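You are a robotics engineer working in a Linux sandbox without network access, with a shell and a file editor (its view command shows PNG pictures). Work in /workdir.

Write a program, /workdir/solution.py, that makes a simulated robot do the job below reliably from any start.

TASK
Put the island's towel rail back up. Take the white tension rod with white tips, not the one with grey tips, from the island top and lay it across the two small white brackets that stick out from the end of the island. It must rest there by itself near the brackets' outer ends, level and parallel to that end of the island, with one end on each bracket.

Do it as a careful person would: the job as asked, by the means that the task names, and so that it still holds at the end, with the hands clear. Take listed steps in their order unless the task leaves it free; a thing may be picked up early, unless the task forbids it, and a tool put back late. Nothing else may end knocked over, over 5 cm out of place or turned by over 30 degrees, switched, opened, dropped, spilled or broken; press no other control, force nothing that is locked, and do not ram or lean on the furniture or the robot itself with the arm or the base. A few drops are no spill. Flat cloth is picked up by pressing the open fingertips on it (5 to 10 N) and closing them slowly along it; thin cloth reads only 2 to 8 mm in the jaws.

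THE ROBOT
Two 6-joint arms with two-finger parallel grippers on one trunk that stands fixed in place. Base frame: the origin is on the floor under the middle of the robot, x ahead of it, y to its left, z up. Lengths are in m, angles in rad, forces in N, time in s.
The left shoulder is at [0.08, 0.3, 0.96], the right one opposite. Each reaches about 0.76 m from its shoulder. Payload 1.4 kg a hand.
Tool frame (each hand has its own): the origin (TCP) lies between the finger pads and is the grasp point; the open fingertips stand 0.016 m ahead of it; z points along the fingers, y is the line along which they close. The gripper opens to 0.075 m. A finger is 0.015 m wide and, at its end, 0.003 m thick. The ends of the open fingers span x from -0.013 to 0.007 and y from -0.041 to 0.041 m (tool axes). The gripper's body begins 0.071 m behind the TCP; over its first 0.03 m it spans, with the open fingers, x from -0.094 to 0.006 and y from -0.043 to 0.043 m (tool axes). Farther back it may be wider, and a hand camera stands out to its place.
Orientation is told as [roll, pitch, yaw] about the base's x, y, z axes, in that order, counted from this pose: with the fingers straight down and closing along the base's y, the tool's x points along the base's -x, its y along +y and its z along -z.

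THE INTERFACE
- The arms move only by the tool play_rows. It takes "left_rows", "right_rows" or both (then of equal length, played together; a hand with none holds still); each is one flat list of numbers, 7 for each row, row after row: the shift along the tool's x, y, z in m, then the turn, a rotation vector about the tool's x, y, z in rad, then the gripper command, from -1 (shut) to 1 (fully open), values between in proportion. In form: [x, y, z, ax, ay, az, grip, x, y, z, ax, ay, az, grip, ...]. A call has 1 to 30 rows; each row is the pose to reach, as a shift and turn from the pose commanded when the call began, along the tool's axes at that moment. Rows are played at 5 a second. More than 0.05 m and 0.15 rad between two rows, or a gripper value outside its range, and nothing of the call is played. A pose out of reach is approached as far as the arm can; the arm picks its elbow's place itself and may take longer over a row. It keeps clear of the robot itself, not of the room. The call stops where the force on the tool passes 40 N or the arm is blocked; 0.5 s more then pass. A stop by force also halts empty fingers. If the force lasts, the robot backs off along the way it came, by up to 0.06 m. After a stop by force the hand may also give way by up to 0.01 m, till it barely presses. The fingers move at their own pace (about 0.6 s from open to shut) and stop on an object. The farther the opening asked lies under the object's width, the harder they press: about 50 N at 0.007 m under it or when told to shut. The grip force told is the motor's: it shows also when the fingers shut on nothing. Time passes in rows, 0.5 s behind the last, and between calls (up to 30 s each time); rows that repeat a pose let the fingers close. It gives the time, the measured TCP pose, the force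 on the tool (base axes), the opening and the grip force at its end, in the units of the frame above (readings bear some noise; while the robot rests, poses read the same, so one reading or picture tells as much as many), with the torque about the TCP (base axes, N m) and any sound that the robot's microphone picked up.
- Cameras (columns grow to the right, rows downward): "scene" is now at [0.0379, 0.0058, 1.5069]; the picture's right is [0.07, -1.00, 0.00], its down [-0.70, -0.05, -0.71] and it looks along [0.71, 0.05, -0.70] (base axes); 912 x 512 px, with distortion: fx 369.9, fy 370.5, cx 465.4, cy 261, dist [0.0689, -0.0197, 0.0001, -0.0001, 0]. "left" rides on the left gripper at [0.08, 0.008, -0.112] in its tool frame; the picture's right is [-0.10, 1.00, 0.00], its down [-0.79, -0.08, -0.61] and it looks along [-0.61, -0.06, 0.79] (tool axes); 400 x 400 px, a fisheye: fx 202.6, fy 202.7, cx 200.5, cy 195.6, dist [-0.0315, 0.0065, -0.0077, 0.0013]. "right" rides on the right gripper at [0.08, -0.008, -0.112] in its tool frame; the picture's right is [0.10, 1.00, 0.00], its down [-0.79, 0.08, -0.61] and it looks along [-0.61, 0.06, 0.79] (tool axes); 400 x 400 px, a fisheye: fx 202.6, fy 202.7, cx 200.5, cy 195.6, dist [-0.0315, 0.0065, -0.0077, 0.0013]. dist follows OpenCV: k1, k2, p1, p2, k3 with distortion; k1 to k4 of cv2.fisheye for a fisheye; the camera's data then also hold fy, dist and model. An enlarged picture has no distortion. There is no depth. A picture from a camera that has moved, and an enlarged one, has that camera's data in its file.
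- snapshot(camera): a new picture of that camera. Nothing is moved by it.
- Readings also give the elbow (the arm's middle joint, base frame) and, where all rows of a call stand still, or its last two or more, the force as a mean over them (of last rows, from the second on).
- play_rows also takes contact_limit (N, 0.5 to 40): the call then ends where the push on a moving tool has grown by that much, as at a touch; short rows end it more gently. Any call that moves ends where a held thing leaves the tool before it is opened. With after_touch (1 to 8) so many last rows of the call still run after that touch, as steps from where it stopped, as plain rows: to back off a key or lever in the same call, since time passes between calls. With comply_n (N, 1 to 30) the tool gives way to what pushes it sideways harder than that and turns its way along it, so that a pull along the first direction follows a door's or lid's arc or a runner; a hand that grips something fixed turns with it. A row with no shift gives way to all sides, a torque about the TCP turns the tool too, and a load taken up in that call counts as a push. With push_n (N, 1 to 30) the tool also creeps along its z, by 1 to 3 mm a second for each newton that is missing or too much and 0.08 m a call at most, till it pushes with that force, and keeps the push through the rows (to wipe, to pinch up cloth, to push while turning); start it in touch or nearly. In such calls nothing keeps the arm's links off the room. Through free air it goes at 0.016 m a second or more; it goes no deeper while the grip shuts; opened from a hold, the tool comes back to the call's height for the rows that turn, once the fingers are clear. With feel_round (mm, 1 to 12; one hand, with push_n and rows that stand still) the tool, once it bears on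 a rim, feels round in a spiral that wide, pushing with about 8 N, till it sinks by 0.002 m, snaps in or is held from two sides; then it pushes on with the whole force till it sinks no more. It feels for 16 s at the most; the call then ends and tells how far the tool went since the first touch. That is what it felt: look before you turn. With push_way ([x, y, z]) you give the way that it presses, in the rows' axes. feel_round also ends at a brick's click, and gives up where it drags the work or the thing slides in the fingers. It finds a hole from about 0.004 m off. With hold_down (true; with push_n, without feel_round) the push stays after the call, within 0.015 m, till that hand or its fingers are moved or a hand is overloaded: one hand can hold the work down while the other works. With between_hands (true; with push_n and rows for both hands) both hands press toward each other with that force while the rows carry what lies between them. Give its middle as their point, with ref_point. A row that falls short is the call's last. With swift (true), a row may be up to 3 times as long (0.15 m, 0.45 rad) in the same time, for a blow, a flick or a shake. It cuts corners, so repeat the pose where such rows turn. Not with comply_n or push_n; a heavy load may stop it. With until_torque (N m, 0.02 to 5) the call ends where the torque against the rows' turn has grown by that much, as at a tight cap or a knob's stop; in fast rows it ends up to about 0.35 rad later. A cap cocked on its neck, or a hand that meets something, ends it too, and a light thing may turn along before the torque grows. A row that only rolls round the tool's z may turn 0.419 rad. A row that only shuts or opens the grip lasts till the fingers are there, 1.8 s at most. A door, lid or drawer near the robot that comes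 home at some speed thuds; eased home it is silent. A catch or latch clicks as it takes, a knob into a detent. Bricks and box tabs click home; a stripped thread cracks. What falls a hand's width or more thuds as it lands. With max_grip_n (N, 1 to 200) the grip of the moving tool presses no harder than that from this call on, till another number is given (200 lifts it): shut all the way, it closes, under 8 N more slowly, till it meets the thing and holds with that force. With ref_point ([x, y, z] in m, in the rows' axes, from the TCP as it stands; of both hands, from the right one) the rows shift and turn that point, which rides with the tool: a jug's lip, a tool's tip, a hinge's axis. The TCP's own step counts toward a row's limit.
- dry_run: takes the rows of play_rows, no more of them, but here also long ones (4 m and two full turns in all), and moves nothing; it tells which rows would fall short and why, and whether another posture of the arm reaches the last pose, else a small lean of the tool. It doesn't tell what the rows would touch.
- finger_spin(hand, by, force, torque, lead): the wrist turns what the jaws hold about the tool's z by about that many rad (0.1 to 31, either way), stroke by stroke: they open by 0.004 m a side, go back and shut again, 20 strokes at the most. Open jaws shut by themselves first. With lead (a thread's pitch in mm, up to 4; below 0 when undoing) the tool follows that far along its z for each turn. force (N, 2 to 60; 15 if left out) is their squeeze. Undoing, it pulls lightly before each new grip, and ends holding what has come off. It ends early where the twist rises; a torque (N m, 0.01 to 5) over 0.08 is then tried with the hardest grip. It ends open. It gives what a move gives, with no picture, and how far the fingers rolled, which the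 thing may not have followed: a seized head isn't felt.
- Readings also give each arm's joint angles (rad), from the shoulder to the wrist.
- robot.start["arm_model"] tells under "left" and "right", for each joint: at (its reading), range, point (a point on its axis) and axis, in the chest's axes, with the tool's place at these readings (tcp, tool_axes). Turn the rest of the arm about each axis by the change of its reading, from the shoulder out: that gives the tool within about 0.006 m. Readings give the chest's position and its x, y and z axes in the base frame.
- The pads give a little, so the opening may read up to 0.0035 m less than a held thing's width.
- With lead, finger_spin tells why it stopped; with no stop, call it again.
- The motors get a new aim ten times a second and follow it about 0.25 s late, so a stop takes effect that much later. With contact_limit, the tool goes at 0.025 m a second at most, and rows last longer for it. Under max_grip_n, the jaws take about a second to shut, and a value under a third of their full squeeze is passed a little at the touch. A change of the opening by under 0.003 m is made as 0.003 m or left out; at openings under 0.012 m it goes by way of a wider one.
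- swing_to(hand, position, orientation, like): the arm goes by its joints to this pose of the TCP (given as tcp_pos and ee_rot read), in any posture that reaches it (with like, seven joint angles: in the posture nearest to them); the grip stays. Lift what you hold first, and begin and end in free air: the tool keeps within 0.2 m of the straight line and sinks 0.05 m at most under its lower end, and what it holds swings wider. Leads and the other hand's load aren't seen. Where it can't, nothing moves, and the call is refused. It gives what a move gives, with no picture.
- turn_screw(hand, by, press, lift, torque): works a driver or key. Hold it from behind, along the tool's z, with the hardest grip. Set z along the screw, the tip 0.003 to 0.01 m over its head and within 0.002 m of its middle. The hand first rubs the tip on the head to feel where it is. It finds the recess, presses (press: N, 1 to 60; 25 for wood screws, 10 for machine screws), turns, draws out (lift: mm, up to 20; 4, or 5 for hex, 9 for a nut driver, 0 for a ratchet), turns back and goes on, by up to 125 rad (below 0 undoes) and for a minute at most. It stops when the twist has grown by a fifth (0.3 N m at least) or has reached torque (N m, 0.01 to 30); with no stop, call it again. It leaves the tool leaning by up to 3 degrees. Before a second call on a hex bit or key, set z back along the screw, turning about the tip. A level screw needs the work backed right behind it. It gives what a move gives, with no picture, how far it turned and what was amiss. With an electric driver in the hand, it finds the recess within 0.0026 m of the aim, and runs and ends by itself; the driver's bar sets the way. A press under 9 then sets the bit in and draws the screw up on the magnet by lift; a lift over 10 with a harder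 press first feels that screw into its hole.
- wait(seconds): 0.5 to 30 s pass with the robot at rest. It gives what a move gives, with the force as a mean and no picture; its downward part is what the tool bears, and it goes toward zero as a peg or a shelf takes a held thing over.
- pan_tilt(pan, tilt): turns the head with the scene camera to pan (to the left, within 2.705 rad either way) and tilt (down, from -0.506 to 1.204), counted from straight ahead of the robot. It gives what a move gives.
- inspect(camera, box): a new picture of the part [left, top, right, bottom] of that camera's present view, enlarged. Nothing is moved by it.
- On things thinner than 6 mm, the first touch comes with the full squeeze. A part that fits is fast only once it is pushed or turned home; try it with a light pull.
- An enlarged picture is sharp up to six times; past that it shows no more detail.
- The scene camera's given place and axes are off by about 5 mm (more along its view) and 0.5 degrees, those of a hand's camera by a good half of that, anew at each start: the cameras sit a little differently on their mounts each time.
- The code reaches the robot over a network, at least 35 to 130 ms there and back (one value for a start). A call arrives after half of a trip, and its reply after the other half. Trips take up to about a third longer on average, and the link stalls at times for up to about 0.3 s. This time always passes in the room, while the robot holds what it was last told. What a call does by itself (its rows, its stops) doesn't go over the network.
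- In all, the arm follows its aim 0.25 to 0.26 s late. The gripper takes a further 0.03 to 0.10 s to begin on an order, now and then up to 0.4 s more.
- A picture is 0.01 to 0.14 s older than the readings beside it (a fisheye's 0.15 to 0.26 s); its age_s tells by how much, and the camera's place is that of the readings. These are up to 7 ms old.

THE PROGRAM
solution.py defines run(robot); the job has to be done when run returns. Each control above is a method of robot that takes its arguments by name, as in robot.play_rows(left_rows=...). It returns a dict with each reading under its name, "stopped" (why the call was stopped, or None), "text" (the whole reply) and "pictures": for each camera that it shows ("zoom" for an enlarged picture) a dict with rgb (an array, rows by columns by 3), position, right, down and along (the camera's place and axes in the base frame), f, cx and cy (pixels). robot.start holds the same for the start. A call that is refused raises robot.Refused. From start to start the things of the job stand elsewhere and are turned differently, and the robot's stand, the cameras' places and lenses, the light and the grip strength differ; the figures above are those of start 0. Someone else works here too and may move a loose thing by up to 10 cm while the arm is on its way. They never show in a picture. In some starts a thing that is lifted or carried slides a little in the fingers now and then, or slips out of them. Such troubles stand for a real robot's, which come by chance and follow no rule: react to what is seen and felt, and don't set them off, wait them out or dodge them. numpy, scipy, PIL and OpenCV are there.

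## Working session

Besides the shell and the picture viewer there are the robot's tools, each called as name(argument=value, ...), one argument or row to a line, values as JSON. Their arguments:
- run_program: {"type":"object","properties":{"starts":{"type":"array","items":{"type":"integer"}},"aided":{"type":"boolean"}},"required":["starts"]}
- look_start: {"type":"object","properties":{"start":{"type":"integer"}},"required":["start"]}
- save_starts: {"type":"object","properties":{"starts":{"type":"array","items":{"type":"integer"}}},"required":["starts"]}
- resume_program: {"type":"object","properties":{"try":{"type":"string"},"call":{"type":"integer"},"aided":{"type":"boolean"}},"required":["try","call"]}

Start 0 reads:
clock: 0.0
left_tcp_pos: [0.3986, 0.301, 0.8859]
left_ee_rot: [-0.007, -0.009, 0.002]
left_force: [0.2, 0.4, 0.5]
left_ft_torque: [0.03, 0.03, -0.02]
left_finger_gap: 0.0751
left_gripper_force: 0.0
left_joint angles: [-0.005, 0.464, 0.0, 1.627, 1.042, 1.564, -0.003]
left_elbow: [0.198, 0.3009, 1.1959]
right_tcp_pos: [0.397, -0.3002, 0.8846]
right_ee_rot: [0.009, -0.002, 0.002]
right_force: [-0.6, -0.1, -0.6]
right_ft_torque: [0.05, -0.02, -0.02]
right_finger_gap: 0.0751
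right_gripper_force: 0.1
right_joint angles: [-0.003, 0.466, 0.0, 1.63, 1.044, 1.562, -0.005]
right_elbow: [0.1991, -0.3002, 1.1961]
chest position: [-0.0002, 0.0002, 0.96]
chest axes: [[1.0, 0.0, 0.0], [0.0, 1.0, 0.0], [0.0, 0.0, 1.0]]
head pan, tilt: [0.07, 0.78]
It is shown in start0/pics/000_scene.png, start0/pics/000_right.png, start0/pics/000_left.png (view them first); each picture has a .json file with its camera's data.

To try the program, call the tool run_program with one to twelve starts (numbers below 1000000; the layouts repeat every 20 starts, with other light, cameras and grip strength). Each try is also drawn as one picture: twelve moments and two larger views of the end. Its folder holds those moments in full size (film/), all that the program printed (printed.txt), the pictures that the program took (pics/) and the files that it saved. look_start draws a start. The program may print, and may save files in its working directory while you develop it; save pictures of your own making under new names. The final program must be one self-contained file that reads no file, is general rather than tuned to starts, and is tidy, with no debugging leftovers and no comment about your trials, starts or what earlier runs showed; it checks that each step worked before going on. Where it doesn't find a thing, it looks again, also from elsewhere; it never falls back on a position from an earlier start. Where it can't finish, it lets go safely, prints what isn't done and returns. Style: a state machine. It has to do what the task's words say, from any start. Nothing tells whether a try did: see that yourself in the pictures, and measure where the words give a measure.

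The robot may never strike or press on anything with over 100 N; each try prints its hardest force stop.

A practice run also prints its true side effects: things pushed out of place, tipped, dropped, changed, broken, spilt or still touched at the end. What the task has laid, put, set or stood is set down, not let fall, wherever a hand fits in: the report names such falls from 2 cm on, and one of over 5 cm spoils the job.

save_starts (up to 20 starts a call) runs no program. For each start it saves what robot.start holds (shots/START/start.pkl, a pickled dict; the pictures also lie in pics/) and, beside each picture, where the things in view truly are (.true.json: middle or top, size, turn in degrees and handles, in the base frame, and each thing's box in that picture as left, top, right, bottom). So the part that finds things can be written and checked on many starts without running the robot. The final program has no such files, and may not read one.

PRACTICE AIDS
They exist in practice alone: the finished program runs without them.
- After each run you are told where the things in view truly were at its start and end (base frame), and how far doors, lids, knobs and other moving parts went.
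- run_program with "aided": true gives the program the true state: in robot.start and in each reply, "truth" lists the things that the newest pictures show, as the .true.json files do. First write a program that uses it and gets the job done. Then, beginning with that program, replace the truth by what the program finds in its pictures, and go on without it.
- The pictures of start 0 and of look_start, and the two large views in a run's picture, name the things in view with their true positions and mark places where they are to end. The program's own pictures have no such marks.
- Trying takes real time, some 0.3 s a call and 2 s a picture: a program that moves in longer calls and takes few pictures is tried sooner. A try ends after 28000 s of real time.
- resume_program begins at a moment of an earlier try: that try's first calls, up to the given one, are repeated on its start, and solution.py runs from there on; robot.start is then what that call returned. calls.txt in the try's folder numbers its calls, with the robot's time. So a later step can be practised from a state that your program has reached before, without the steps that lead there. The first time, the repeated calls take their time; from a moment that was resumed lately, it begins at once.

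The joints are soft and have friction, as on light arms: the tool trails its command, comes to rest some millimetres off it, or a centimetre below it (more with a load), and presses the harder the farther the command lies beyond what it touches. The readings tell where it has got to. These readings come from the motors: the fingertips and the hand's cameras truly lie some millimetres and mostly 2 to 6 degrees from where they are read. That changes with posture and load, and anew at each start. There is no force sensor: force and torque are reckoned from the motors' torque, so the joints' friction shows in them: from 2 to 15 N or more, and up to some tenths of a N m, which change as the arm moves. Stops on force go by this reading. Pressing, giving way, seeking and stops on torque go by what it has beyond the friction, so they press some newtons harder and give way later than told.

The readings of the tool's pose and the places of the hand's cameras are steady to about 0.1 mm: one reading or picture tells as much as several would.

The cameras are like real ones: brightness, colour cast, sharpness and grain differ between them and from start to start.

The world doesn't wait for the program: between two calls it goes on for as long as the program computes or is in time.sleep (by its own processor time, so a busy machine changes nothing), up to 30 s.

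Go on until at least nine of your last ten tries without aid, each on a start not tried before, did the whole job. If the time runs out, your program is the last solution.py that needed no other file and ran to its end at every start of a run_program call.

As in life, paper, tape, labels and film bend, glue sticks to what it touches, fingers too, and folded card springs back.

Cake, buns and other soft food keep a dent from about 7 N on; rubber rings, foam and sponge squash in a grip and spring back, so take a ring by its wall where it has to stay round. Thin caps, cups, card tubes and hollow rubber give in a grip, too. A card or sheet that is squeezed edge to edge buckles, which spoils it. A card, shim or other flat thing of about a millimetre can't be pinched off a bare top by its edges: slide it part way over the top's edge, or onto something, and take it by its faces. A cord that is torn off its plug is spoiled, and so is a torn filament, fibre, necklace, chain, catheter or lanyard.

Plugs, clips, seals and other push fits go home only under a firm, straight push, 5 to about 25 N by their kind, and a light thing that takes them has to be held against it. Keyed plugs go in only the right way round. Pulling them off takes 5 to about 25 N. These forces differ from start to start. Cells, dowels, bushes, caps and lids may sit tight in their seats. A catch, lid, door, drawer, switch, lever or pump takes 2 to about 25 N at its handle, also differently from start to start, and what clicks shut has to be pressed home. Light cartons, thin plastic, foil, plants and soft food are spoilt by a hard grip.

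```bash
cd /workdir; ls -laR . | head -50; cat start0/pics/*.json; nproc; free -g; python3 -c "import cv2, scipy, numpy; print(cv2.__version__, scipy.__version__, numpy.__version__)"
```

```text
.:
total 16
drwxr-xr-x  4 agent agent 4096 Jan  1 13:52 .
drwxr-xr-x 22 root  root  4096 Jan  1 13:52 ..
drwxr-xr-x  2 agent agent 4096 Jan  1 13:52 pics
drwxr-xr-x  3 agent agent 4096 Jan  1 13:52 start0

./pics:
total 8
drwxr-xr-x 2 agent agent 4096 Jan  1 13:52 .
drwxr-xr-x 4 agent agent 4096 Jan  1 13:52 ..

./start0:
total 12
drwxr-xr-x 3 agent agent 4096 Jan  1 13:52 .
drwxr-xr-x 4 agent agent 4096 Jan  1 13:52 ..
drwxr-xr-x 2 agent agent 4096 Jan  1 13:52 pics

./start0/pics:
total 1156
drwxr-xr-x 2 agent agent   4096 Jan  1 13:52 .
drwxr-xr-x 3 agent agent   4096 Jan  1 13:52 ..
-rw-r--r-- 1 agent agent    276 Jan  1  1970 000_left.json
-rw-r--r-- 1 agent agent 234806 Jan  1  1970 000_left.png
-rw-r--r-- 1 agent agent    275 Jan  1  1970 000_right.json
-rw-r--r-- 1 agent agent 238641 Jan  1  1970 000_right.png
-rw-r--r-- 1 agent agent    276 Jan  1  1970 000_scene.json
-rw-r--r-- 1 agent agent 682995 Jan  1  1970 000_scene.png
{"position": [0.3185, 0.3092, 0.9983], "right": [0.0949, 0.9954, -0.0061], "down": [0.7819, -0.0708, 0.6194], "along": [0.6161, -0.0636, -0.785], "f": 202.6, "cx": 200.5, "cy": 195.6, "fy": 202.7, "dist": [-0.0315, 0.0065, -0.0077, 0.0013], "model": "fisheye", "age_s": 0.221}{"position": [0.3165, -0.3096, 0.9971], "right": [-0.0996, 0.995, 0.0074], "down": [0.7856, 0.0742, 0.6142], "along": [0.6107, 0.0671, -0.7891], "f": 202.6, "cx": 200.5, "cy": 195.6, "fy": 202.7, "dist": [-0.0315, 0.0065, -0.0077, 0.0013], "model": "fisheye", "age_s": 0.188}{"position": [0.0379, 0.0058, 1.5069], "right": [0.0689, -0.9976, 0.0], "down": [-0.7022, -0.0485, -0.7103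], "along": [0.7086, 0.049, -0.7039], "f": 369.9, "cx": 465.4, "cy": 261.0, "fy": 370.5, "dist": [0.0689, -0.0197, 0.0001, -0.0001, 0], "model": "radial", "age_s": 0.024}2
               total        used        free      shared  buff/cache   available
Mem:               3           0           3           0           0           3
Swap:              0           0           0
4.12.0 1.16.1 2.3.5
```

View /workdir/start0/pics/000_scene.png

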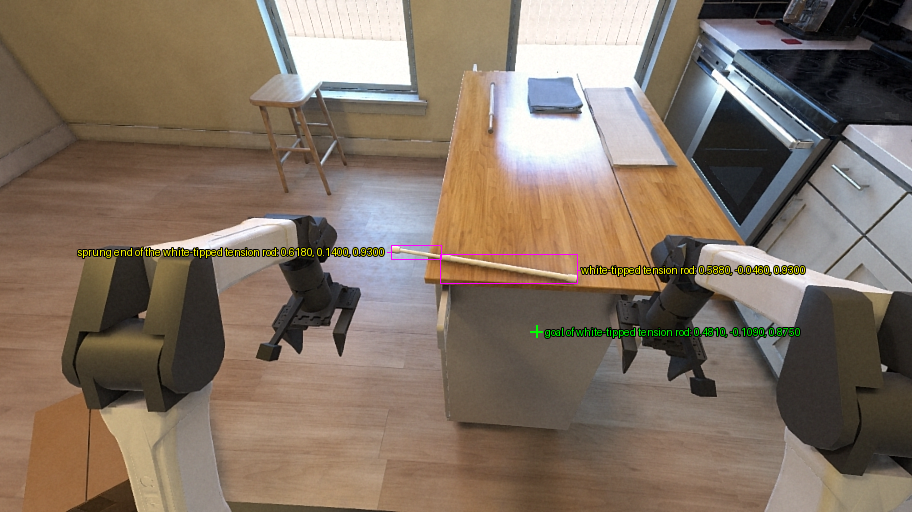

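View /workdir/start0/pics/000_right.png

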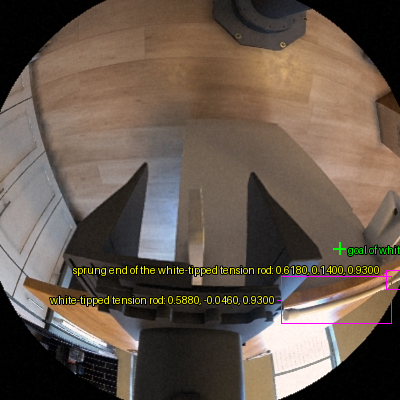

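View /workdir/start0/pics/000_left.png

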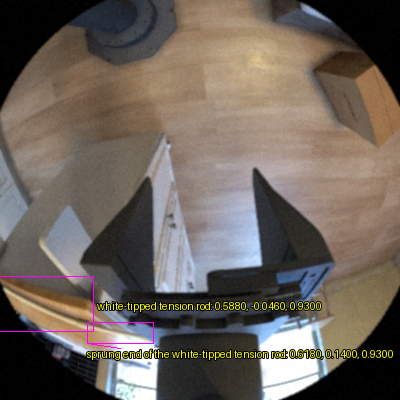

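save_starts(
  starts=[0,1,2,3,4,5,6,7,8,9,10,11,12,13,14,15,16,17,18,19],
)

```text
shots/0: start.pkl, pics/000_scene.true.json, pics/000_right.true.json, pics/000_left.true.json
shots/1: start.pkl, pics/000_scene.true.json, pics/000_right.true.json, pics/000_left.true.json
shots/2: start.pkl, pics/000_scene.true.json, pics/000_right.true.json, pics/000_left.true.json
shots/3: start.pkl, pics/000_scene.true.json, pics/000_right.true.json, pics/000_left.true.json
shots/4: start.pkl, pics/000_scene.true.json, pics/000_right.true.json, pics/000_left.true.json
shots/5: start.pkl, pics/000_scene.true.json, pics/000_right.true.json, pics/000_left.true.json
shots/6: start.pkl, pics/000_scene.true.json, pics/000_right.true.json, pics/000_left.true.json
shots/7: start.pkl, pics/000_scene.true.json, pics/000_right.true.json, pics/000_left.true.json
shots/8: start.pkl, pics/000_scene.true.json, pics/000_right.true.json, pics/000_left.true.json
shots/9: start.pkl, pics/000_scene.true.json, pics/000_right.true.json, pics/000_left.true.json
shots/10: start.pkl, pics/000_scene.true.json, pics/000_right.true.json, pics/000_left.true.json
shots/11: start.pkl, pics/000_scene.true.json, pics/000_right.true.json, pics/000_left.true.json
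shots/12: start.pkl, pics/000_scene.true.json, pics/000_right.true.json, pics/000_left.true.json
shots/13: start.pkl, pics/000_scene.true.json, pics/000_right.true.json, pics/000_left.true.json
shots/14: start.pkl, pics/000_scene.true.json, pics/000_right.true.json, pics/000_left.true.json
shots/15: start.pkl, pics/000_scene.true.json, pics/000_right.true.json, pics/000_left.true.json
shots/16: start.pkl, pics/000_scene.true.json, pics/000_right.true.json, pics/000_left.true.json
shots/17: start.pkl, pics/000_scene.true.json, pics/000_right.true.json, pics/000_left.true.json
shots/18: start.pkl, pics/000_scene.true.json, pics/000_right.true.json, pics/000_left.true.json
shots/19: start.pkl, pics/000_scene.true.json, pics/000_right.true.json, pics/000_left.true.json
```

```bash
cd /workdir; ls shots/0 shots/0/pics; cat shots/0/pics/000_scene.true.json; echo; python3 -c "
import pickle
d=pickle.load(open('shots/0/start.pkl','rb'))
for k,v in d.items():
    if k=='pictures':
        for c,p in v.items(): print(c,{a:(b if a!='rgb' else b.shape) for a,b in p.items()})
    else: print(k,':',v)
"
```

```text
shots/0:
pics
start.pkl

shots/0/pics:
000_left.json
000_left.png
000_left.true.json
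000_right.json
000_right.png
000_right.true.json
000_scene.json
000_scene.png
000_scene.true.json
{"time_s": 0.0, "things": [{"name": "white-tipped tension rod", "centre": [0.588, -0.046, 0.93], "size": [0.289, 0.017, 0.017], "yaw": 81.0, "tilt": 0, "foot_top_z": [0.921, 0.939], "box": [440, 254, 577, 283]}, {"name": "sprung end of the white-tipped tension rod", "centre": [0.618, 0.14, 0.93], "moves": "slides", "axis": [-0.16, -0.99, 0.0], "now": -0.0, "shut_open": [0.0, 0.05], "box": [391, 245, 441, 259]}]}
stopped : None
text : clock: 0.0
left_tcp_pos: [0.3986, 0.301, 0.8859]
left_ee_rot: [-0.007, -0.009, 0.002]
left_force: [0.2, 0.4, 0.5]
left_ft_torque: [0.03, 0.03, -0.02]
left_finger_gap: 0.0751
left_gripper_force: 0.0
left_joint angles: [-0.005, 0.464, 0.0, 1.627, 1.042, 1.564, -0.003]
left_elbow: [0.198, 0.3009, 1.1959]
right_tcp_pos: [0.397, -0.3002, 0.8846]
right_ee_rot: [0.009, -0.002, 0.002]
right_force: [-0.6, -0.1, -0.6]
right_ft_torque: [0.05, -0.02, -0.02]
right_finger_gap: 0.0751
right_gripper_force: 0.1
right_joint angles: [-0.003, 0.466, 0.0, 1.63, 1.044, 1.562, -0.005]
right_elbow: [0.1991, -0.3002, 1.1961]
chest position: [-0.0002, 0.0002, 0.96]
chest axes: [[1.0, 0.0, 0.0], [0.0, 1.0, 0.0], [0.0, 0.0, 1.0]]
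head pan, tilt: [0.07, 0.78]
clock : 0.0
left_tcp_pos : [0.3986, 0.301, 0.8859]
left_ee_rot : [-0.007, -0.009, 0.002]
left_force : [0.2, 0.4, 0.5]
left_ft_torque : [0.03, 0.03, -0.02]
left_finger_gap : 0.0751
left_gripper_force : 0.0
left_joint angles : [-0.005, 0.464, 0.0, 1.627, 1.042, 1.564, -0.003]
left_elbow : [0.198, 0.3009, 1.1959]
right_tcp_pos : [0.397, -0.3002, 0.8846]
right_ee_rot : [0.009, -0.002, 0.002]
right_force : [-0.6, -0.1, -0.6]
right_ft_torque : [0.05, -0.02, -0.02]
right_finger_gap : 0.0751
right_gripper_force : 0.1
right_joint angles : [-0.003, 0.466, 0.0, 1.63, 1.044, 1.562, -0.005]
right_elbow : [0.1991, -0.3002, 1.1961]
chest position : [-0.0002, 0.0002, 0.96]
chest axes : [[1.0, 0.0, 0.0], [0.0, 1.0, 0.0], [0.0, 0.0, 1.0]]
head pan, tilt : [0.07, 0.78]
scene {'position': array([0.0379, 0.0058, 1.5069]), 'right': array([ 0.0689, -0.9976,  0.    ]), 'down': array([-0.7022, -0.0485, -0.7103]), 'along': array([ 0.7086,  0.049 , -0.7039]), 'f': 369.9, 'cx': 465.4, 'cy': 261.0, 'fy': 370.5, 'dist': array([ 0.0689, -0.0197,  0.0001, -0.0001,  0.    ]), 'model': 'radial', 'age_s': 0.024, 'rgb': (512, 912, 3)}
right {'position': array([ 0.3165, -0.3096,  0.9971]), 'right': array([-0.0996,  0.995 ,  0.0074]), 'down': array([0.7856, 0.0742, 0.6142]), 'along': array([ 0.6107,  0.0671, -0.7891]), 'f': 202.6, 'cx': 200.5, 'cy': 195.6, 'fy': 202.7, 'dist': array([-0.0315,  0.0065, -0.0077,  0.0013]), 'model': 'fisheye', 'age_s': 0.188, 'rgb': (400, 400, 3)}
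left {'position': array([0.3185, 0.3092, 0.9983]), 'right': array([ 0.0949,  0.9954, -0.0061]), 'down': array([ 0.7819, -0.0708,  0.6194]), 'along': array([ 0.6161, -0.0636, -0.785 ]), 'f': 202.6, 'cx': 200.5, 'cy': 195.6, 'fy': 202.7, 'dist': array([-0.0315,  0.0065, -0.0077,  0.0013]), 'model': 'fisheye', 'age_s': 0.221, 'rgb': (400, 400, 3)}
arm_model : {'left': {'at': [-0.00576, 0.46426, 0.0, 1.62665, 1.04249, 1.56451, -0.00332], 'range': [[-2.58309, 3.01942], [-1.53589, 2.05949], [0.0, 0.0], [0.03491, 3.05433], [-1.53589, 1.53589], [0.03491, 3.10669], [-2.05949, 2.05949]], 'point': [[0.06, 0.3, -0.0409], [0.08, 0.3001, 0.0], [0.08, 0.3001, 0.0], [0.1982, 0.3008, 0.2361], [0.4406, 0.3022, 0.1664], [0.4807, 0.3024, 0.0927], [0.4415, 0.302, 0.0571]], 'axis': [[0.0, 0.0, -1.0], [-0.0057, 1.0, 0.0], [0.0, 0.0, 0.0], [-0.0057, 1.0, 0.0], [-0.0057, 1.0, 0.0], [1.0, 0.0057, 0.0082], [-0.0083, 0.0063, 0.9999]], 'slides': [False, False, False, False, False, False, False], 'tcp': [0.3986, 0.301, -0.0743], 'tool_axes': [[-1.0, -0.0024, -0.0083], [-0.0023, 1.0, -0.0063], [0.0083, -0.0063, -0.9999]]}, 'right': {'at': [-0.00384, 0.466, 0.0, 1.62979, 1.04423, 1.56242, -0.00593], 'range': [[-2.58309, 3.01942], [-1.53589, 2.05949], [0.0, 0.0], [0.03491, 3.05433], [-1.53589, 1.53589], [0.03491, 3.10669], [-2.05949, 2.05949]], 'point': [[0.06, -0.3, -0.0409], [0.08, -0.3001, 0.0], [0.08, -0.3001, 0.0], [0.1986, -0.3005, 0.2359], [0.4407, -0.3014, 0.165], [0.4803, -0.3016, 0.091], [0.4409, -0.3011, 0.0557]], 'axis': [[0.0, 0.0, 1.0], [0.0038, 1.0, 0.0], [0.0, 0.0, 0.0], [0.0038, 1.0, 0.0], [0.0038, 1.0, 0.0], [-1.0, 0.0038, -0.0016], [0.0016, 0.0083, -1.0]], 'slides': [False, False, False, False, False, False, False], 'tcp': [0.3971, -0.3001, -0.0754], 'tool_axes': [[-1.0, -0.0022, -0.0017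], [-0.0022, 1.0, 0.0083], [0.0016, 0.0083, -1.0]]}}
```

```bash
cd /workdir; mkdir -p view; python3 -c "
import cv2, numpy as np
for g in range(0,20,6):
    ims=[]
    for s in range(g,g+6):
        im=cv2.imread(f'shots/{s}/pics/000_scene.png') if s<20 else np.zeros((512,912,3),np.uint8)
        cv2.putText(im,str(s),(10,30),0,1,(0,0,255),2)
        ims.append(im)
    cv2.imwrite(f'view/m{g}.png',np.vstack([np.hstack(ims[i:i+2]) for i in (0,2,4)]))
"
```

```text
(no output)
```

View /workdir/view/m0.png

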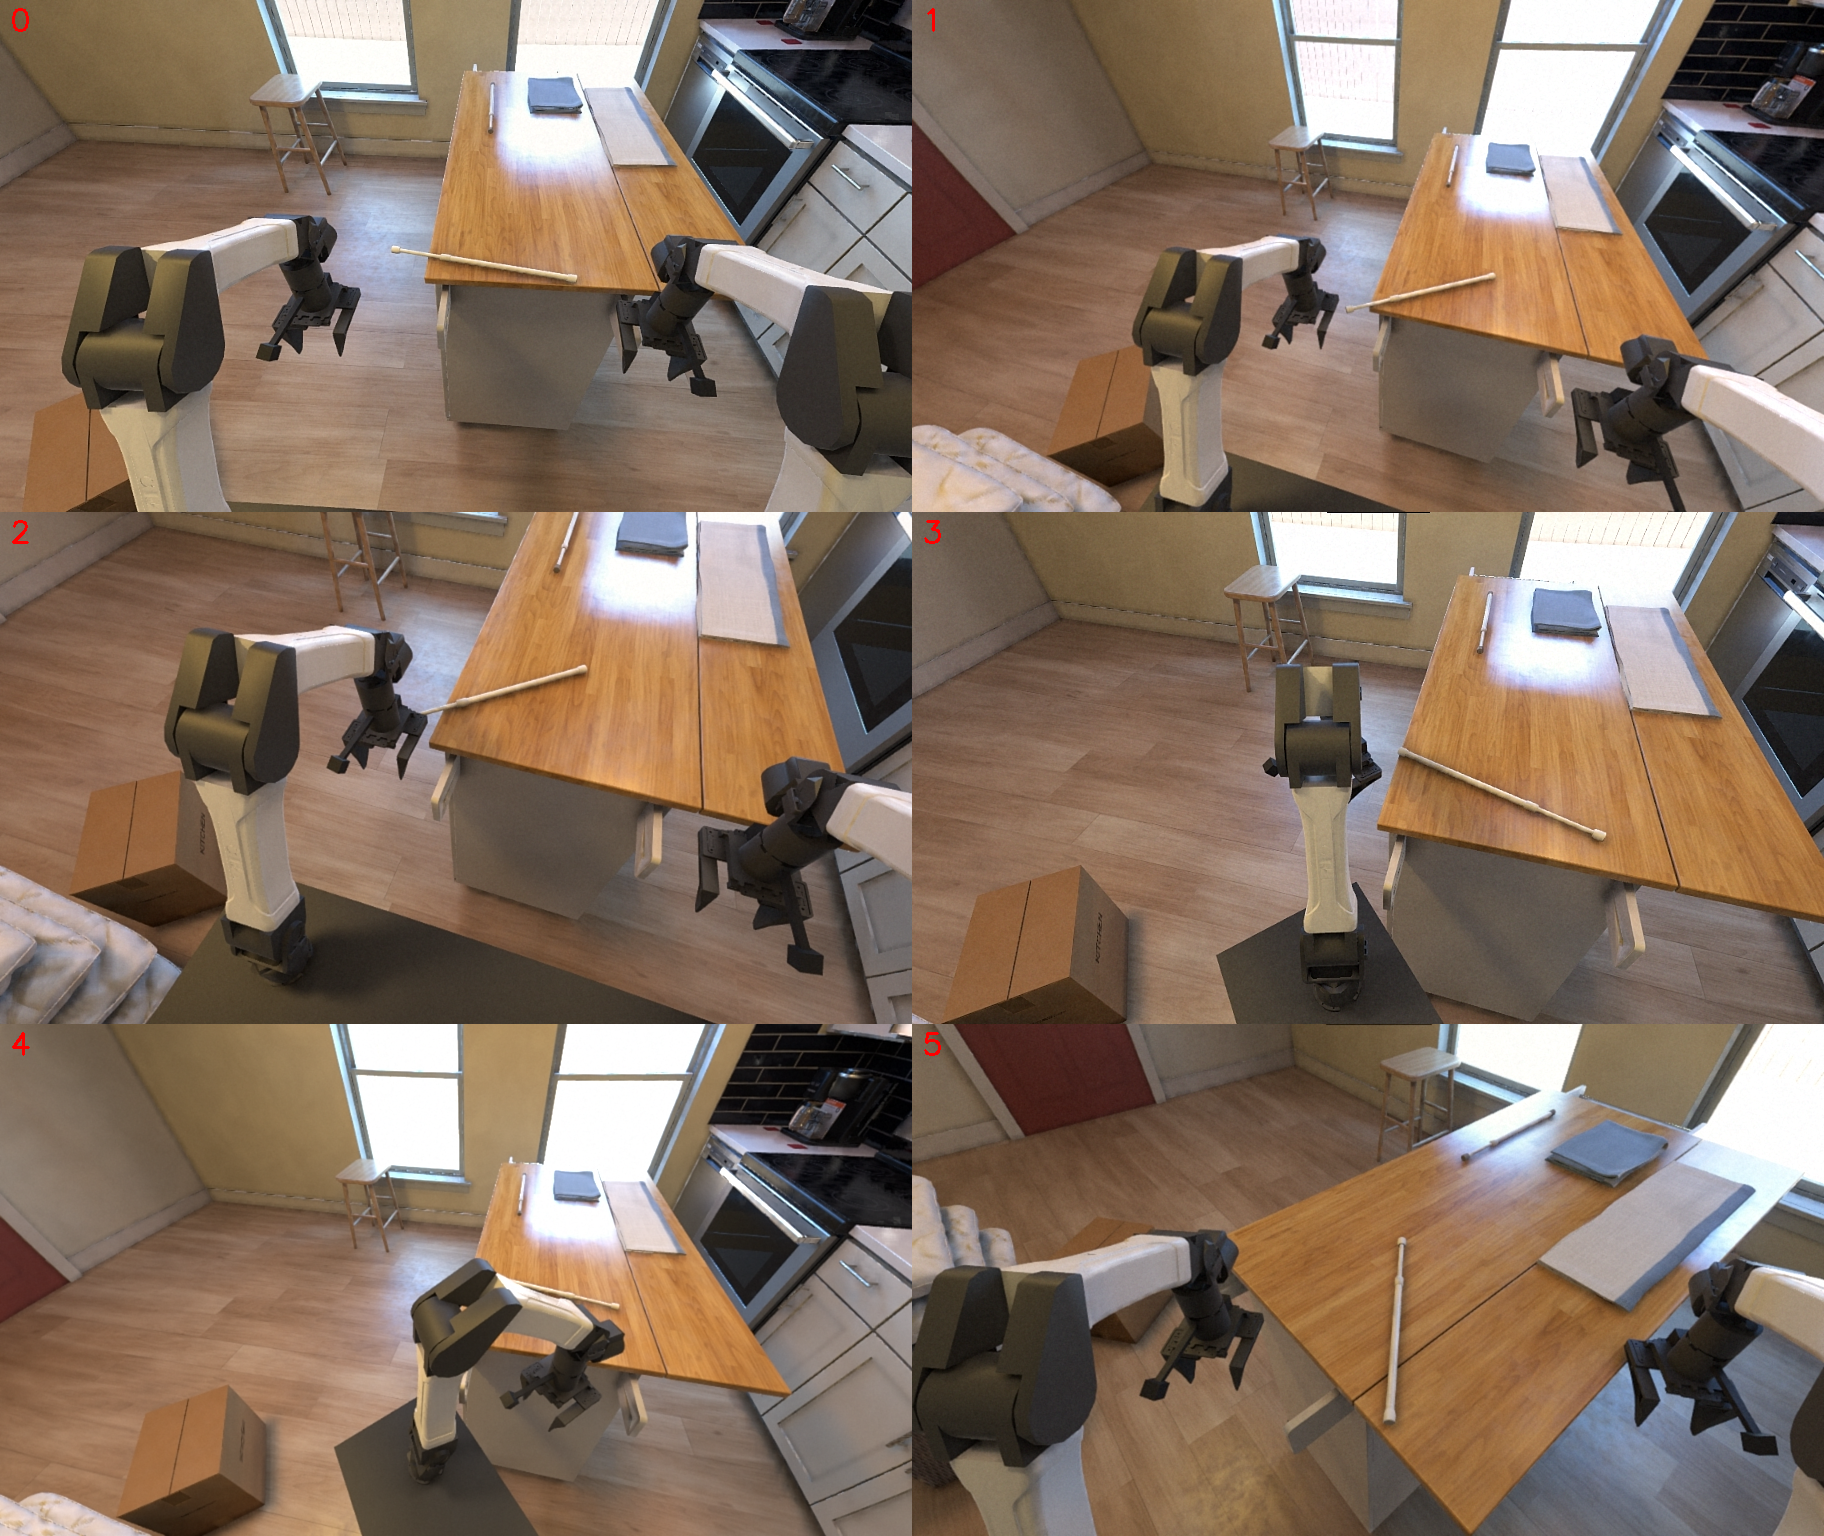

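View /workdir/view/m6.png

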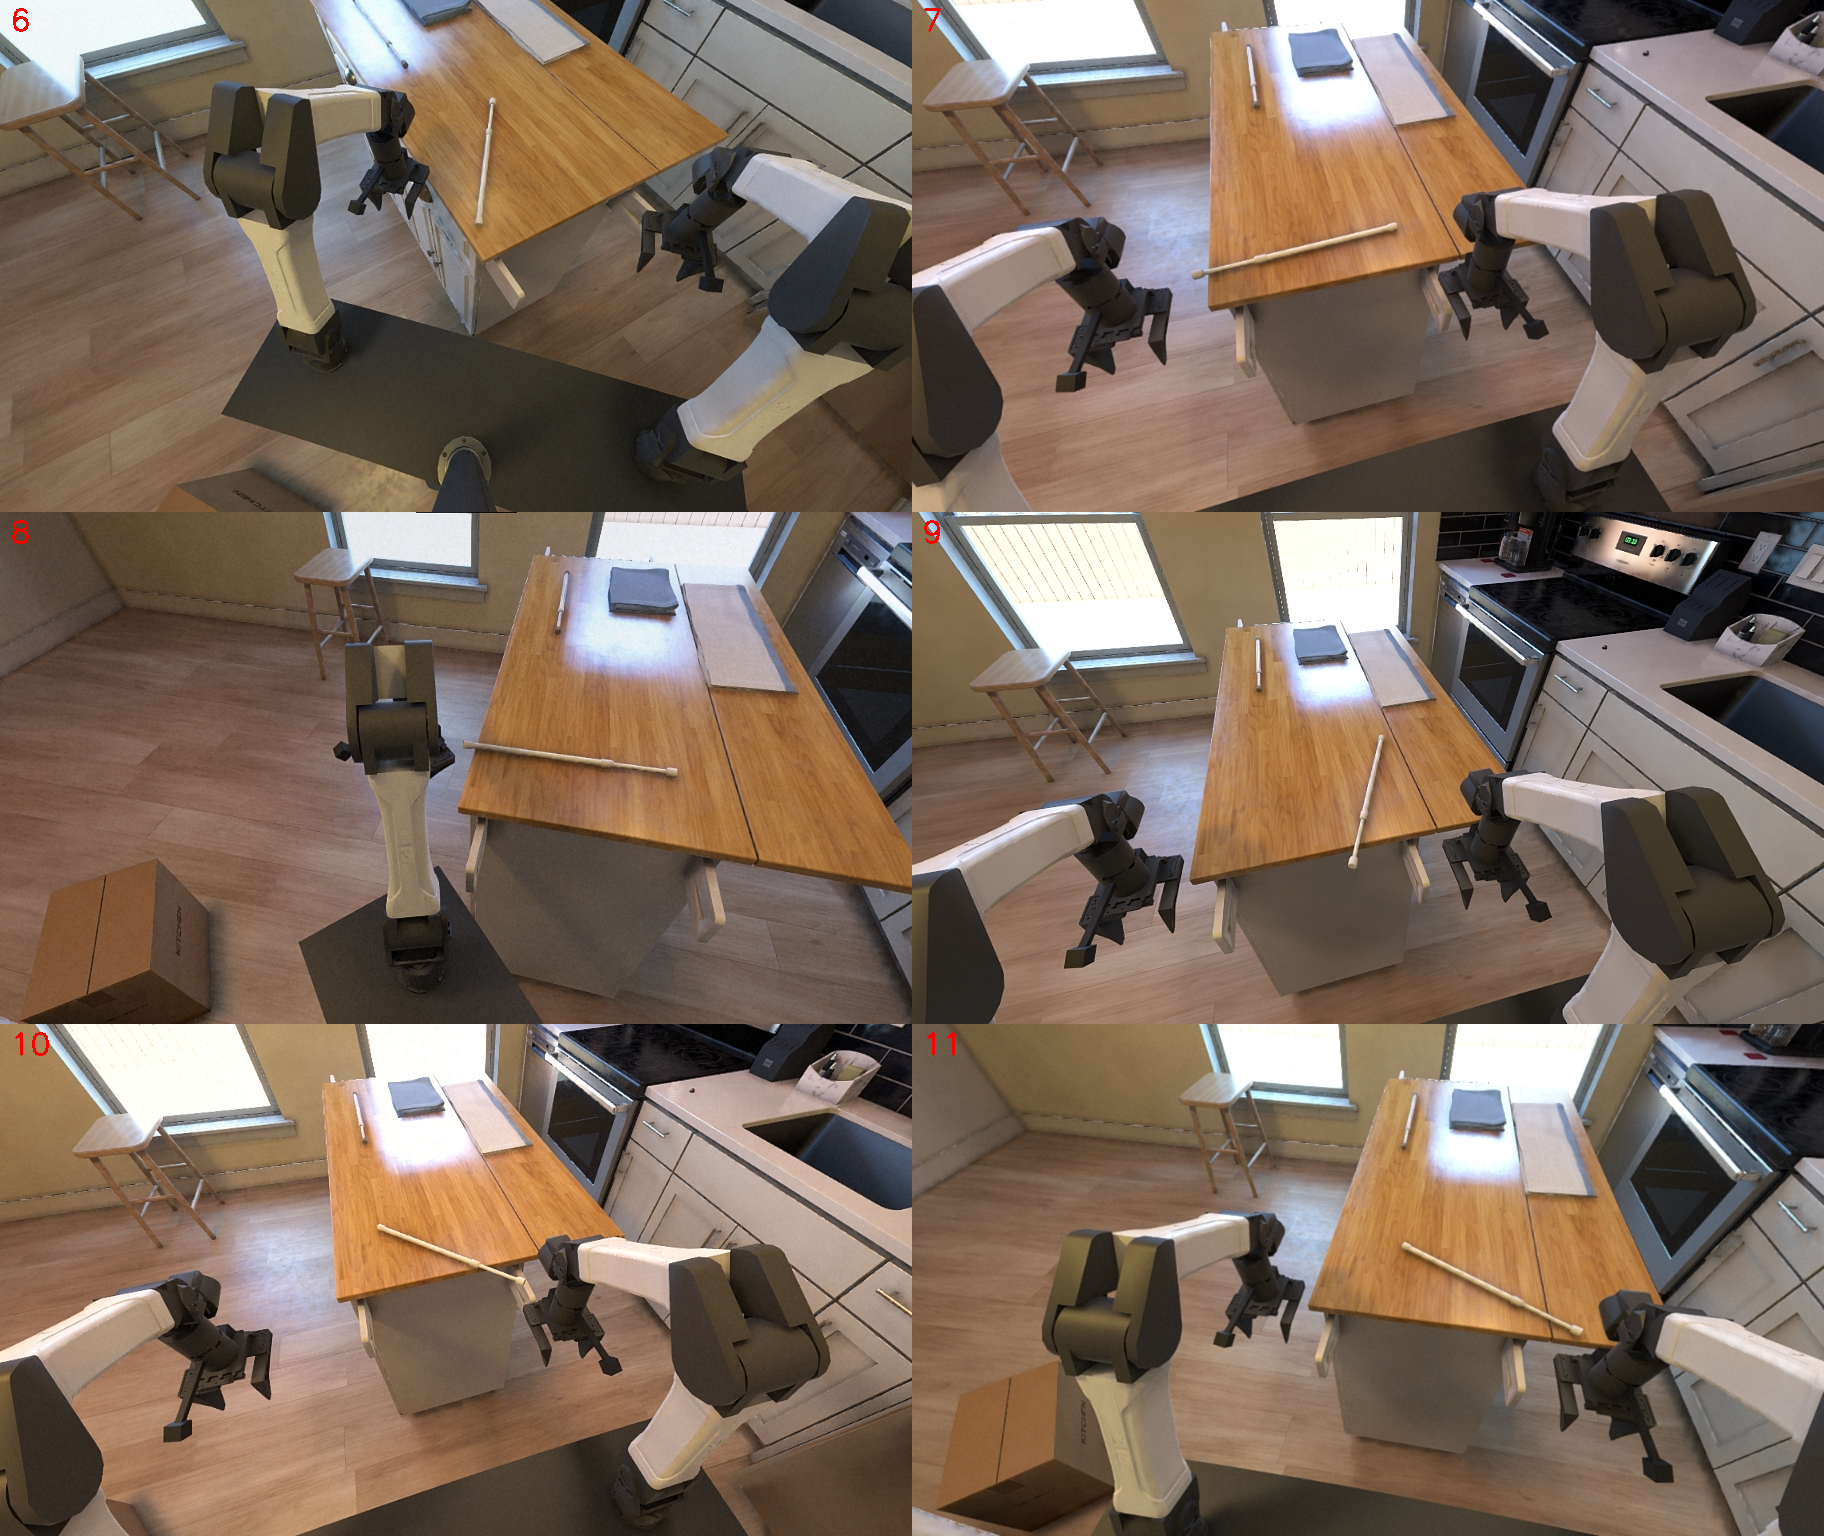

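View /workdir/view/m12.png

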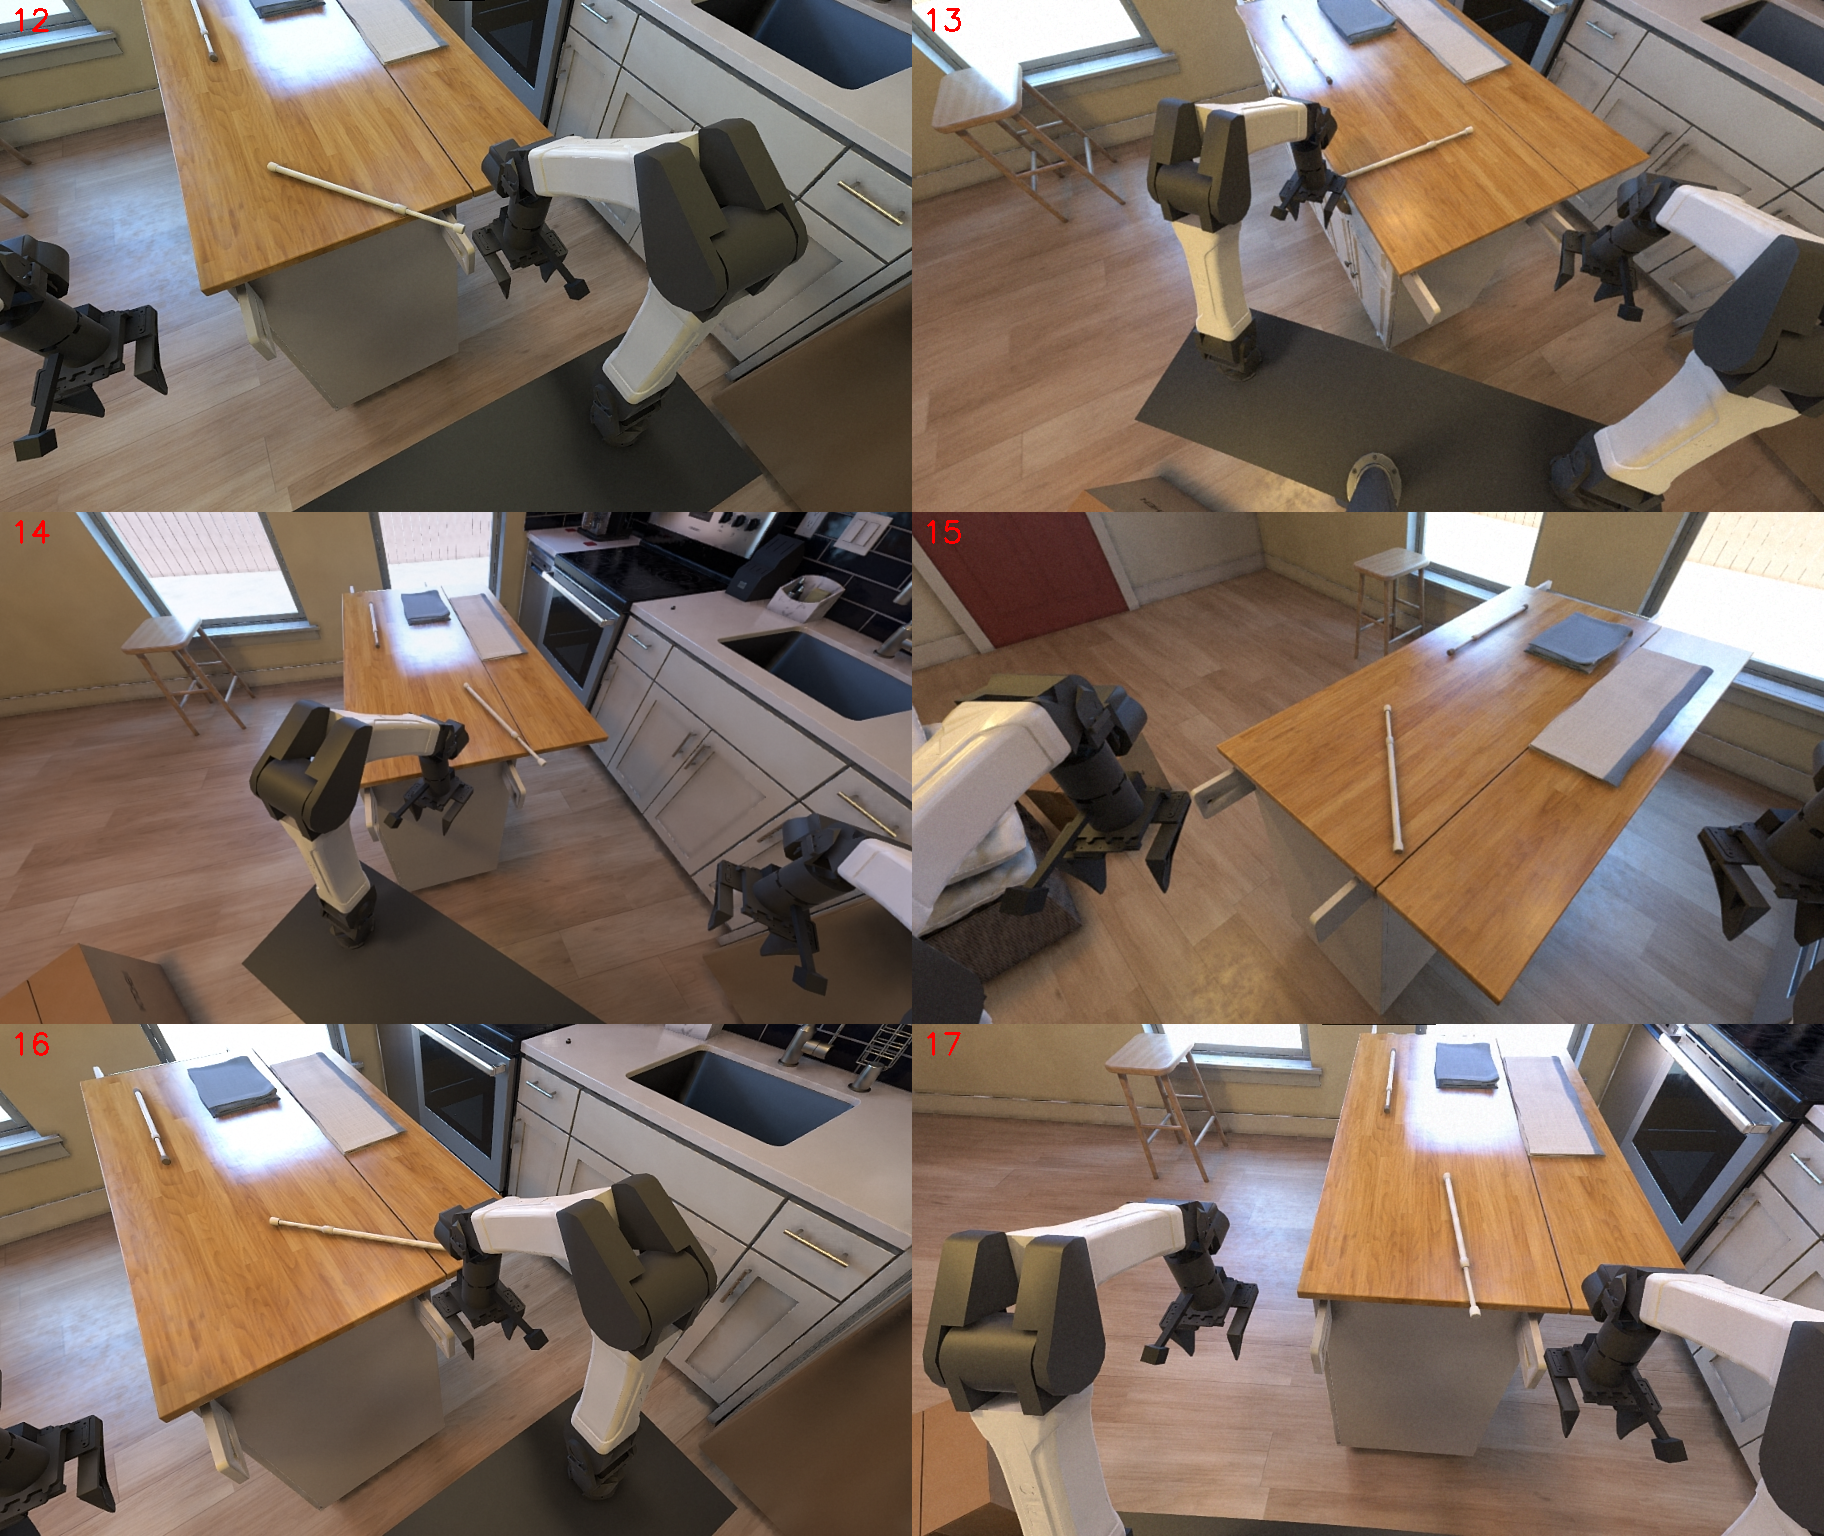

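```bash
cd /workdir; python3 -c "
import json,pickle
for s in range(20):
    d=pickle.load(open(f'shots/{s}/start.pkl','rb'))
    print(s,d['head pan, tilt'],d['left_tcp_pos'],d['right_tcp_pos'],d['chest position'])
    for t in json.load(open(f'shots/{s}/pics/000_scene.true.json'))['things']:
        print('    ',{k:v for k,v in t.items() if k not in ('box','moves','shut_open','tilt')})
"
```

```text
0 [0.07, 0.78] [0.3986, 0.301, 0.8859] [0.397, -0.3002, 0.8846] [-0.0002, 0.0002, 0.96]
     {'name': 'white-tipped tension rod', 'centre': [0.588, -0.046, 0.93], 'size': [0.289, 0.017, 0.017], 'yaw': 81.0, 'foot_top_z': [0.921, 0.939]}
     {'name': 'sprung end of the white-tipped tension rod', 'centre': [0.618, 0.14, 0.93], 'axis': [-0.16, -0.99, 0.0], 'now': -0.0}
1 [0.26, 0.726] [0.3976, 0.3006, 0.8845] [0.3051, -0.3021, 0.8843] [0.0, 0.0001, 0.9602]
     {'name': 'white-tipped tension rod', 'centre': [0.611, 0.007, 0.93], 'size': [0.289, 0.017, 0.017], 'yaw': 122.0, 'foot_top_z': [0.921, 0.939]}
     {'name': 'sprung end of the white-tipped tension rod', 'centre': [0.511, 0.166, 0.93], 'axis': [0.53, -0.85, 0.0], 'now': -0.0}
2 [0.302, 0.962] [0.3972, 0.3008, 0.8852] [0.307, -0.3001, 0.884] [-0.0001, -0.0, 0.96]
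     {'name': 'white-tipped tension rod', 'centre': [0.645, 0.088, 0.93], 'size': [0.289, 0.017, 0.017], 'yaw': 128.0, 'foot_top_z': [0.921, 0.939]}
     {'name': 'sprung end of the white-tipped tension rod', 'centre': [0.529, 0.237, 0.93], 'axis': [0.61, -0.79, 0.0], 'now': -0.0}
3 [1.044, 0.778] [0.1875, 0.6221, 0.8904] [0.3981, -0.3, 0.8848] [-0.0, -0.0001, 0.96]
     {'name': 'white-tipped tension rod', 'centre': [0.431, 0.487, 0.93], 'size': [0.289, 0.017, 0.017], 'yaw': -64.0, 'foot_top_z': [0.922, 0.939]}
     {'name': 'right island drawer', 'centre': [0.573, 0.6, 0.784], 'handles': [[0.453, 0.718, 0.798]], 'axis': [-0.71, 0.71, 0.0], 'now': 0.0}
     {'name': 'sprung end of the white-tipped tension rod', 'centre': [0.513, 0.318, 0.93], 'axis': [-0.44, 0.9, 0.0], 'now': -0.0}
4 [0.976, 0.726] [0.2993, 0.244, 0.8852] [0.3981, -0.3017, 0.8846] [-0.0001, -0.0, 0.96]
     {'name': 'white-tipped tension rod', 'centre': [0.507, 0.53, 0.93], 'size': [0.289, 0.017, 0.017], 'yaw': -56.0, 'foot_top_z': [0.922, 0.939]}
     {'name': 'sprung end of the white-tipped tension rod', 'centre': [0.613, 0.375, 0.93], 'axis': [-0.56, 0.83, 0.0], 'now': -0.0}
5 [0.077, 0.806] [0.3971, 0.2999, 0.8865] [0.3795, -0.41, 0.8862] [0.0001, -0.0001, 0.9599]
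     {'name': 'white-tipped tension rod', 'centre': [0.466, 0.008, 0.93], 'size': [0.289, 0.017, 0.017], 'yaw': -1.0, 'foot_top_z': [0.922, 0.939]}
     {'name': 'sprung end of the white-tipped tension rod', 'centre': [0.655, 0.005, 0.93], 'axis': [-1.0, 0.01, 0.0], 'now': -0.0}
6 [0.267, 1.098] [0.3959, 0.2979, 0.8857] [0.3974, -0.3027, 0.8845] [0.0001, 0.0001, 0.96]
     {'name': 'white-tipped tension rod', 'centre': [0.522, 0.11, 0.93], 'size': [0.289, 0.017, 0.017], 'yaw': 9.0, 'foot_top_z': [0.922, 0.939]}
     {'name': 'right island drawer', 'centre': [0.644, 0.176, 0.784], 'handles': [[0.524, 0.293, 0.798]], 'axis': [-0.71, 0.71, 0.0], 'now': 0.0}
     {'name': 'sprung end of the white-tipped tension rod', 'centre': [0.708, 0.14, 0.93], 'axis': [-0.99, -0.16, 0.0], 'now': -0.0}
7 [-0.253, 0.887] [0.3985, 0.2973, 0.8847] [0.3091, -0.3, 0.8849] [0.0002, -0.0, 0.9598]
     {'name': 'white-tipped tension rod', 'centre': [0.544, -0.055, 0.93], 'size': [0.289, 0.017, 0.017], 'yaw': 94.0, 'foot_top_z': [0.921, 0.939]}
     {'name': 'sprung end of the white-tipped tension rod', 'centre': [0.531, 0.132, 0.93], 'axis': [0.07, -1.0, 0.0], 'now': -0.0}
8 [1.005, 0.815] [0.1878, 0.6218, 0.888] [0.3971, -0.3005, 0.8843] [0.0001, 0.0001, 0.9599]
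     {'name': 'white-tipped tension rod', 'centre': [0.428, 0.506, 0.929], 'size': [0.289, 0.017, 0.017], 'yaw': -45.0, 'foot_top_z': [0.92, 0.939]}
     {'name': 'right island drawer', 'centre': [0.573, 0.6, 0.784], 'handles': [[0.453, 0.718, 0.798]], 'axis': [-0.71, 0.71, 0.0], 'now': 0.0}
9 [-0.241, 0.749] [0.3975, 0.2975, 0.8854] [0.3065, -0.2982, 0.8842] [0.0001, 0.0, 0.96]
     {'name': 'white-tipped tension rod', 'centre': [0.64, -0.161, 0.93], 'size': [0.289, 0.017, 0.017], 'yaw': 158.0, 'foot_top_z': [0.921, 0.939]}
     {'name': 'sprung end of the white-tipped tension rod', 'centre': [0.466, -0.089, 0.93], 'axis': [0.92, -0.38, 0.0], 'now': -0.0}
10 [-0.274, 0.864] [0.3931, 0.3007, 0.8894] [0.3058, -0.3, 0.8841] [-0.0001, -0.0001, 0.96]
     {'name': 'white-tipped tension rod', 'centre': [0.654, -0.094, 0.93], 'size': [0.289, 0.017, 0.017], 'yaw': -134.0, 'foot_top_z': [0.921, 0.939]}
     {'name': 'sprung end of the white-tipped tension rod', 'centre': [0.522, -0.229, 0.93], 'axis': [0.7, 0.72, 0.0], 'now': -0.0}
11 [0.148, 0.852] [0.3966, 0.2981, 0.8851] [0.3058, -0.2999, 0.8842] [-0.0, -0.0001, 0.96]
     {'name': 'white-tipped tension rod', 'centre': [0.588, -0.076, 0.93], 'size': [0.289, 0.017, 0.017], 'yaw': -118.0, 'foot_top_z': [0.922, 0.939]}
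     {'name': 'sprung end of the white-tipped tension rod', 'centre': [0.499, -0.242, 0.93], 'axis': [0.47, 0.88, 0.0], 'now': -0.0}
12 [-0.476, 0.965] [0.3974, 0.2975, 0.8847] [0.303, -0.2998, 0.8845] [-0.0001, 0.0001, 0.9601]
     {'name': 'white-tipped tension rod', 'centre': [0.619, -0.075, 0.93], 'size': [0.289, 0.017, 0.017], 'yaw': -140.0, 'foot_top_z': [0.921, 0.939]}
     {'name': 'sprung end of the white-tipped tension rod', 'centre': [0.476, -0.197, 0.93], 'axis': [0.76, 0.65, 0.0], 'now': -0.0}
13 [0.297, 1.054] [0.3988, 0.3033, 0.886] [0.3967, -0.3011, 0.8845] [0.0, -0.0001, 0.9599]
     {'name': 'white-tipped tension rod', 'centre': [0.591, 0.176, 0.929], 'size': [0.289, 0.017, 0.017], 'yaw': -46.0, 'foot_top_z': [0.92, 0.939]}
     {'name': 'right island drawer', 'centre': [0.644, 0.176, 0.784], 'handles': [[0.524, 0.293, 0.798]], 'axis': [-0.71, 0.71, 0.0], 'now': 0.0}
     {'name': 'sprung end of the white-tipped tension rod', 'centre': [0.722, 0.041, 0.93], 'axis': [-0.7, 0.72, -0.01], 'now': -0.0}
14 [0.527, 0.859] [0.3062, 0.2992, 0.8845] [0.3971, -0.3007, 0.8841] [-0.0002, 0.0001, 0.96]
     {'name': 'white-tipped tension rod', 'centre': [0.697, 0.353, 0.93], 'size': [0.289, 0.017, 0.017], 'yaw': -120.0, 'foot_top_z': [0.921, 0.939]}
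     {'name': 'sprung end of the white-tipped tension rod', 'centre': [0.604, 0.19, 0.93], 'axis': [0.5, 0.87, 0.0], 'now': -0.0}
15 [-0.01, 0.799] [0.3057, 0.3025, 1.0335] [0.2372, -0.4633, 1.0349] [0.0001, -0.0001, 0.96]
     {'name': 'white-tipped tension rod', 'centre': [0.56, -0.041, 0.93], 'size': [0.289, 0.017, 0.017], 'yaw': 1.0, 'foot_top_z': [0.922, 0.939]}
16 [-0.599, 0.883] [0.3976, 0.3003, 0.8854] [0.306, -0.2982, 0.884] [0.0002, -0.0, 0.96]
     {'name': 'white-tipped tension rod', 'centre': [0.586, -0.258, 0.93], 'size': [0.289, 0.017, 0.017], 'yaw': 44.0, 'foot_top_z': [0.922, 0.939]}
17 [0.068, 0.867] [0.3977, 0.2997, 0.8848] [0.3081, -0.3007, 0.8843] [0.0, -0.0001, 0.9599]
     {'name': 'white-tipped tension rod', 'centre': [0.722, -0.114, 0.93], 'size': [0.289, 0.017, 0.017], 'yaw': -175.0, 'foot_top_z': [0.921, 0.939]}
     {'name': 'sprung end of the white-tipped tension rod', 'centre': [0.535, -0.13, 0.93], 'axis': [1.0, 0.08, 0.0], 'now': -0.0}
18 [0.6, 1.012] [0.3971, 0.3015, 0.8858] [0.307, -0.3005, 0.8845] [-0.0001, 0.0002, 0.96]
     {'name': 'white-tipped tension rod', 'centre': [0.579, 0.045, 0.93], 'size': [0.289, 0.017, 0.017], 'yaw': -27.0, 'foot_top_z': [0.922, 0.939]}
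19 [0.077, 0.998] [0.3931, 0.2999, 0.8897] [0.3967, -0.2998, 0.8844] [-0.0001, 0.0001, 0.9601]
     {'name': 'white-tipped tension rod', 'centre': [0.622, -0.199, 0.929], 'size': [0.289, 0.017, 0.017], 'yaw': -179.0, 'foot_top_z': [0.919, 0.939]}
     {'name': 'sprung end of the white-tipped tension rod', 'centre': [0.434, -0.202, 0.928], 'axis': [1.0, 0.01, 0.01], 'now': -0.0}
```

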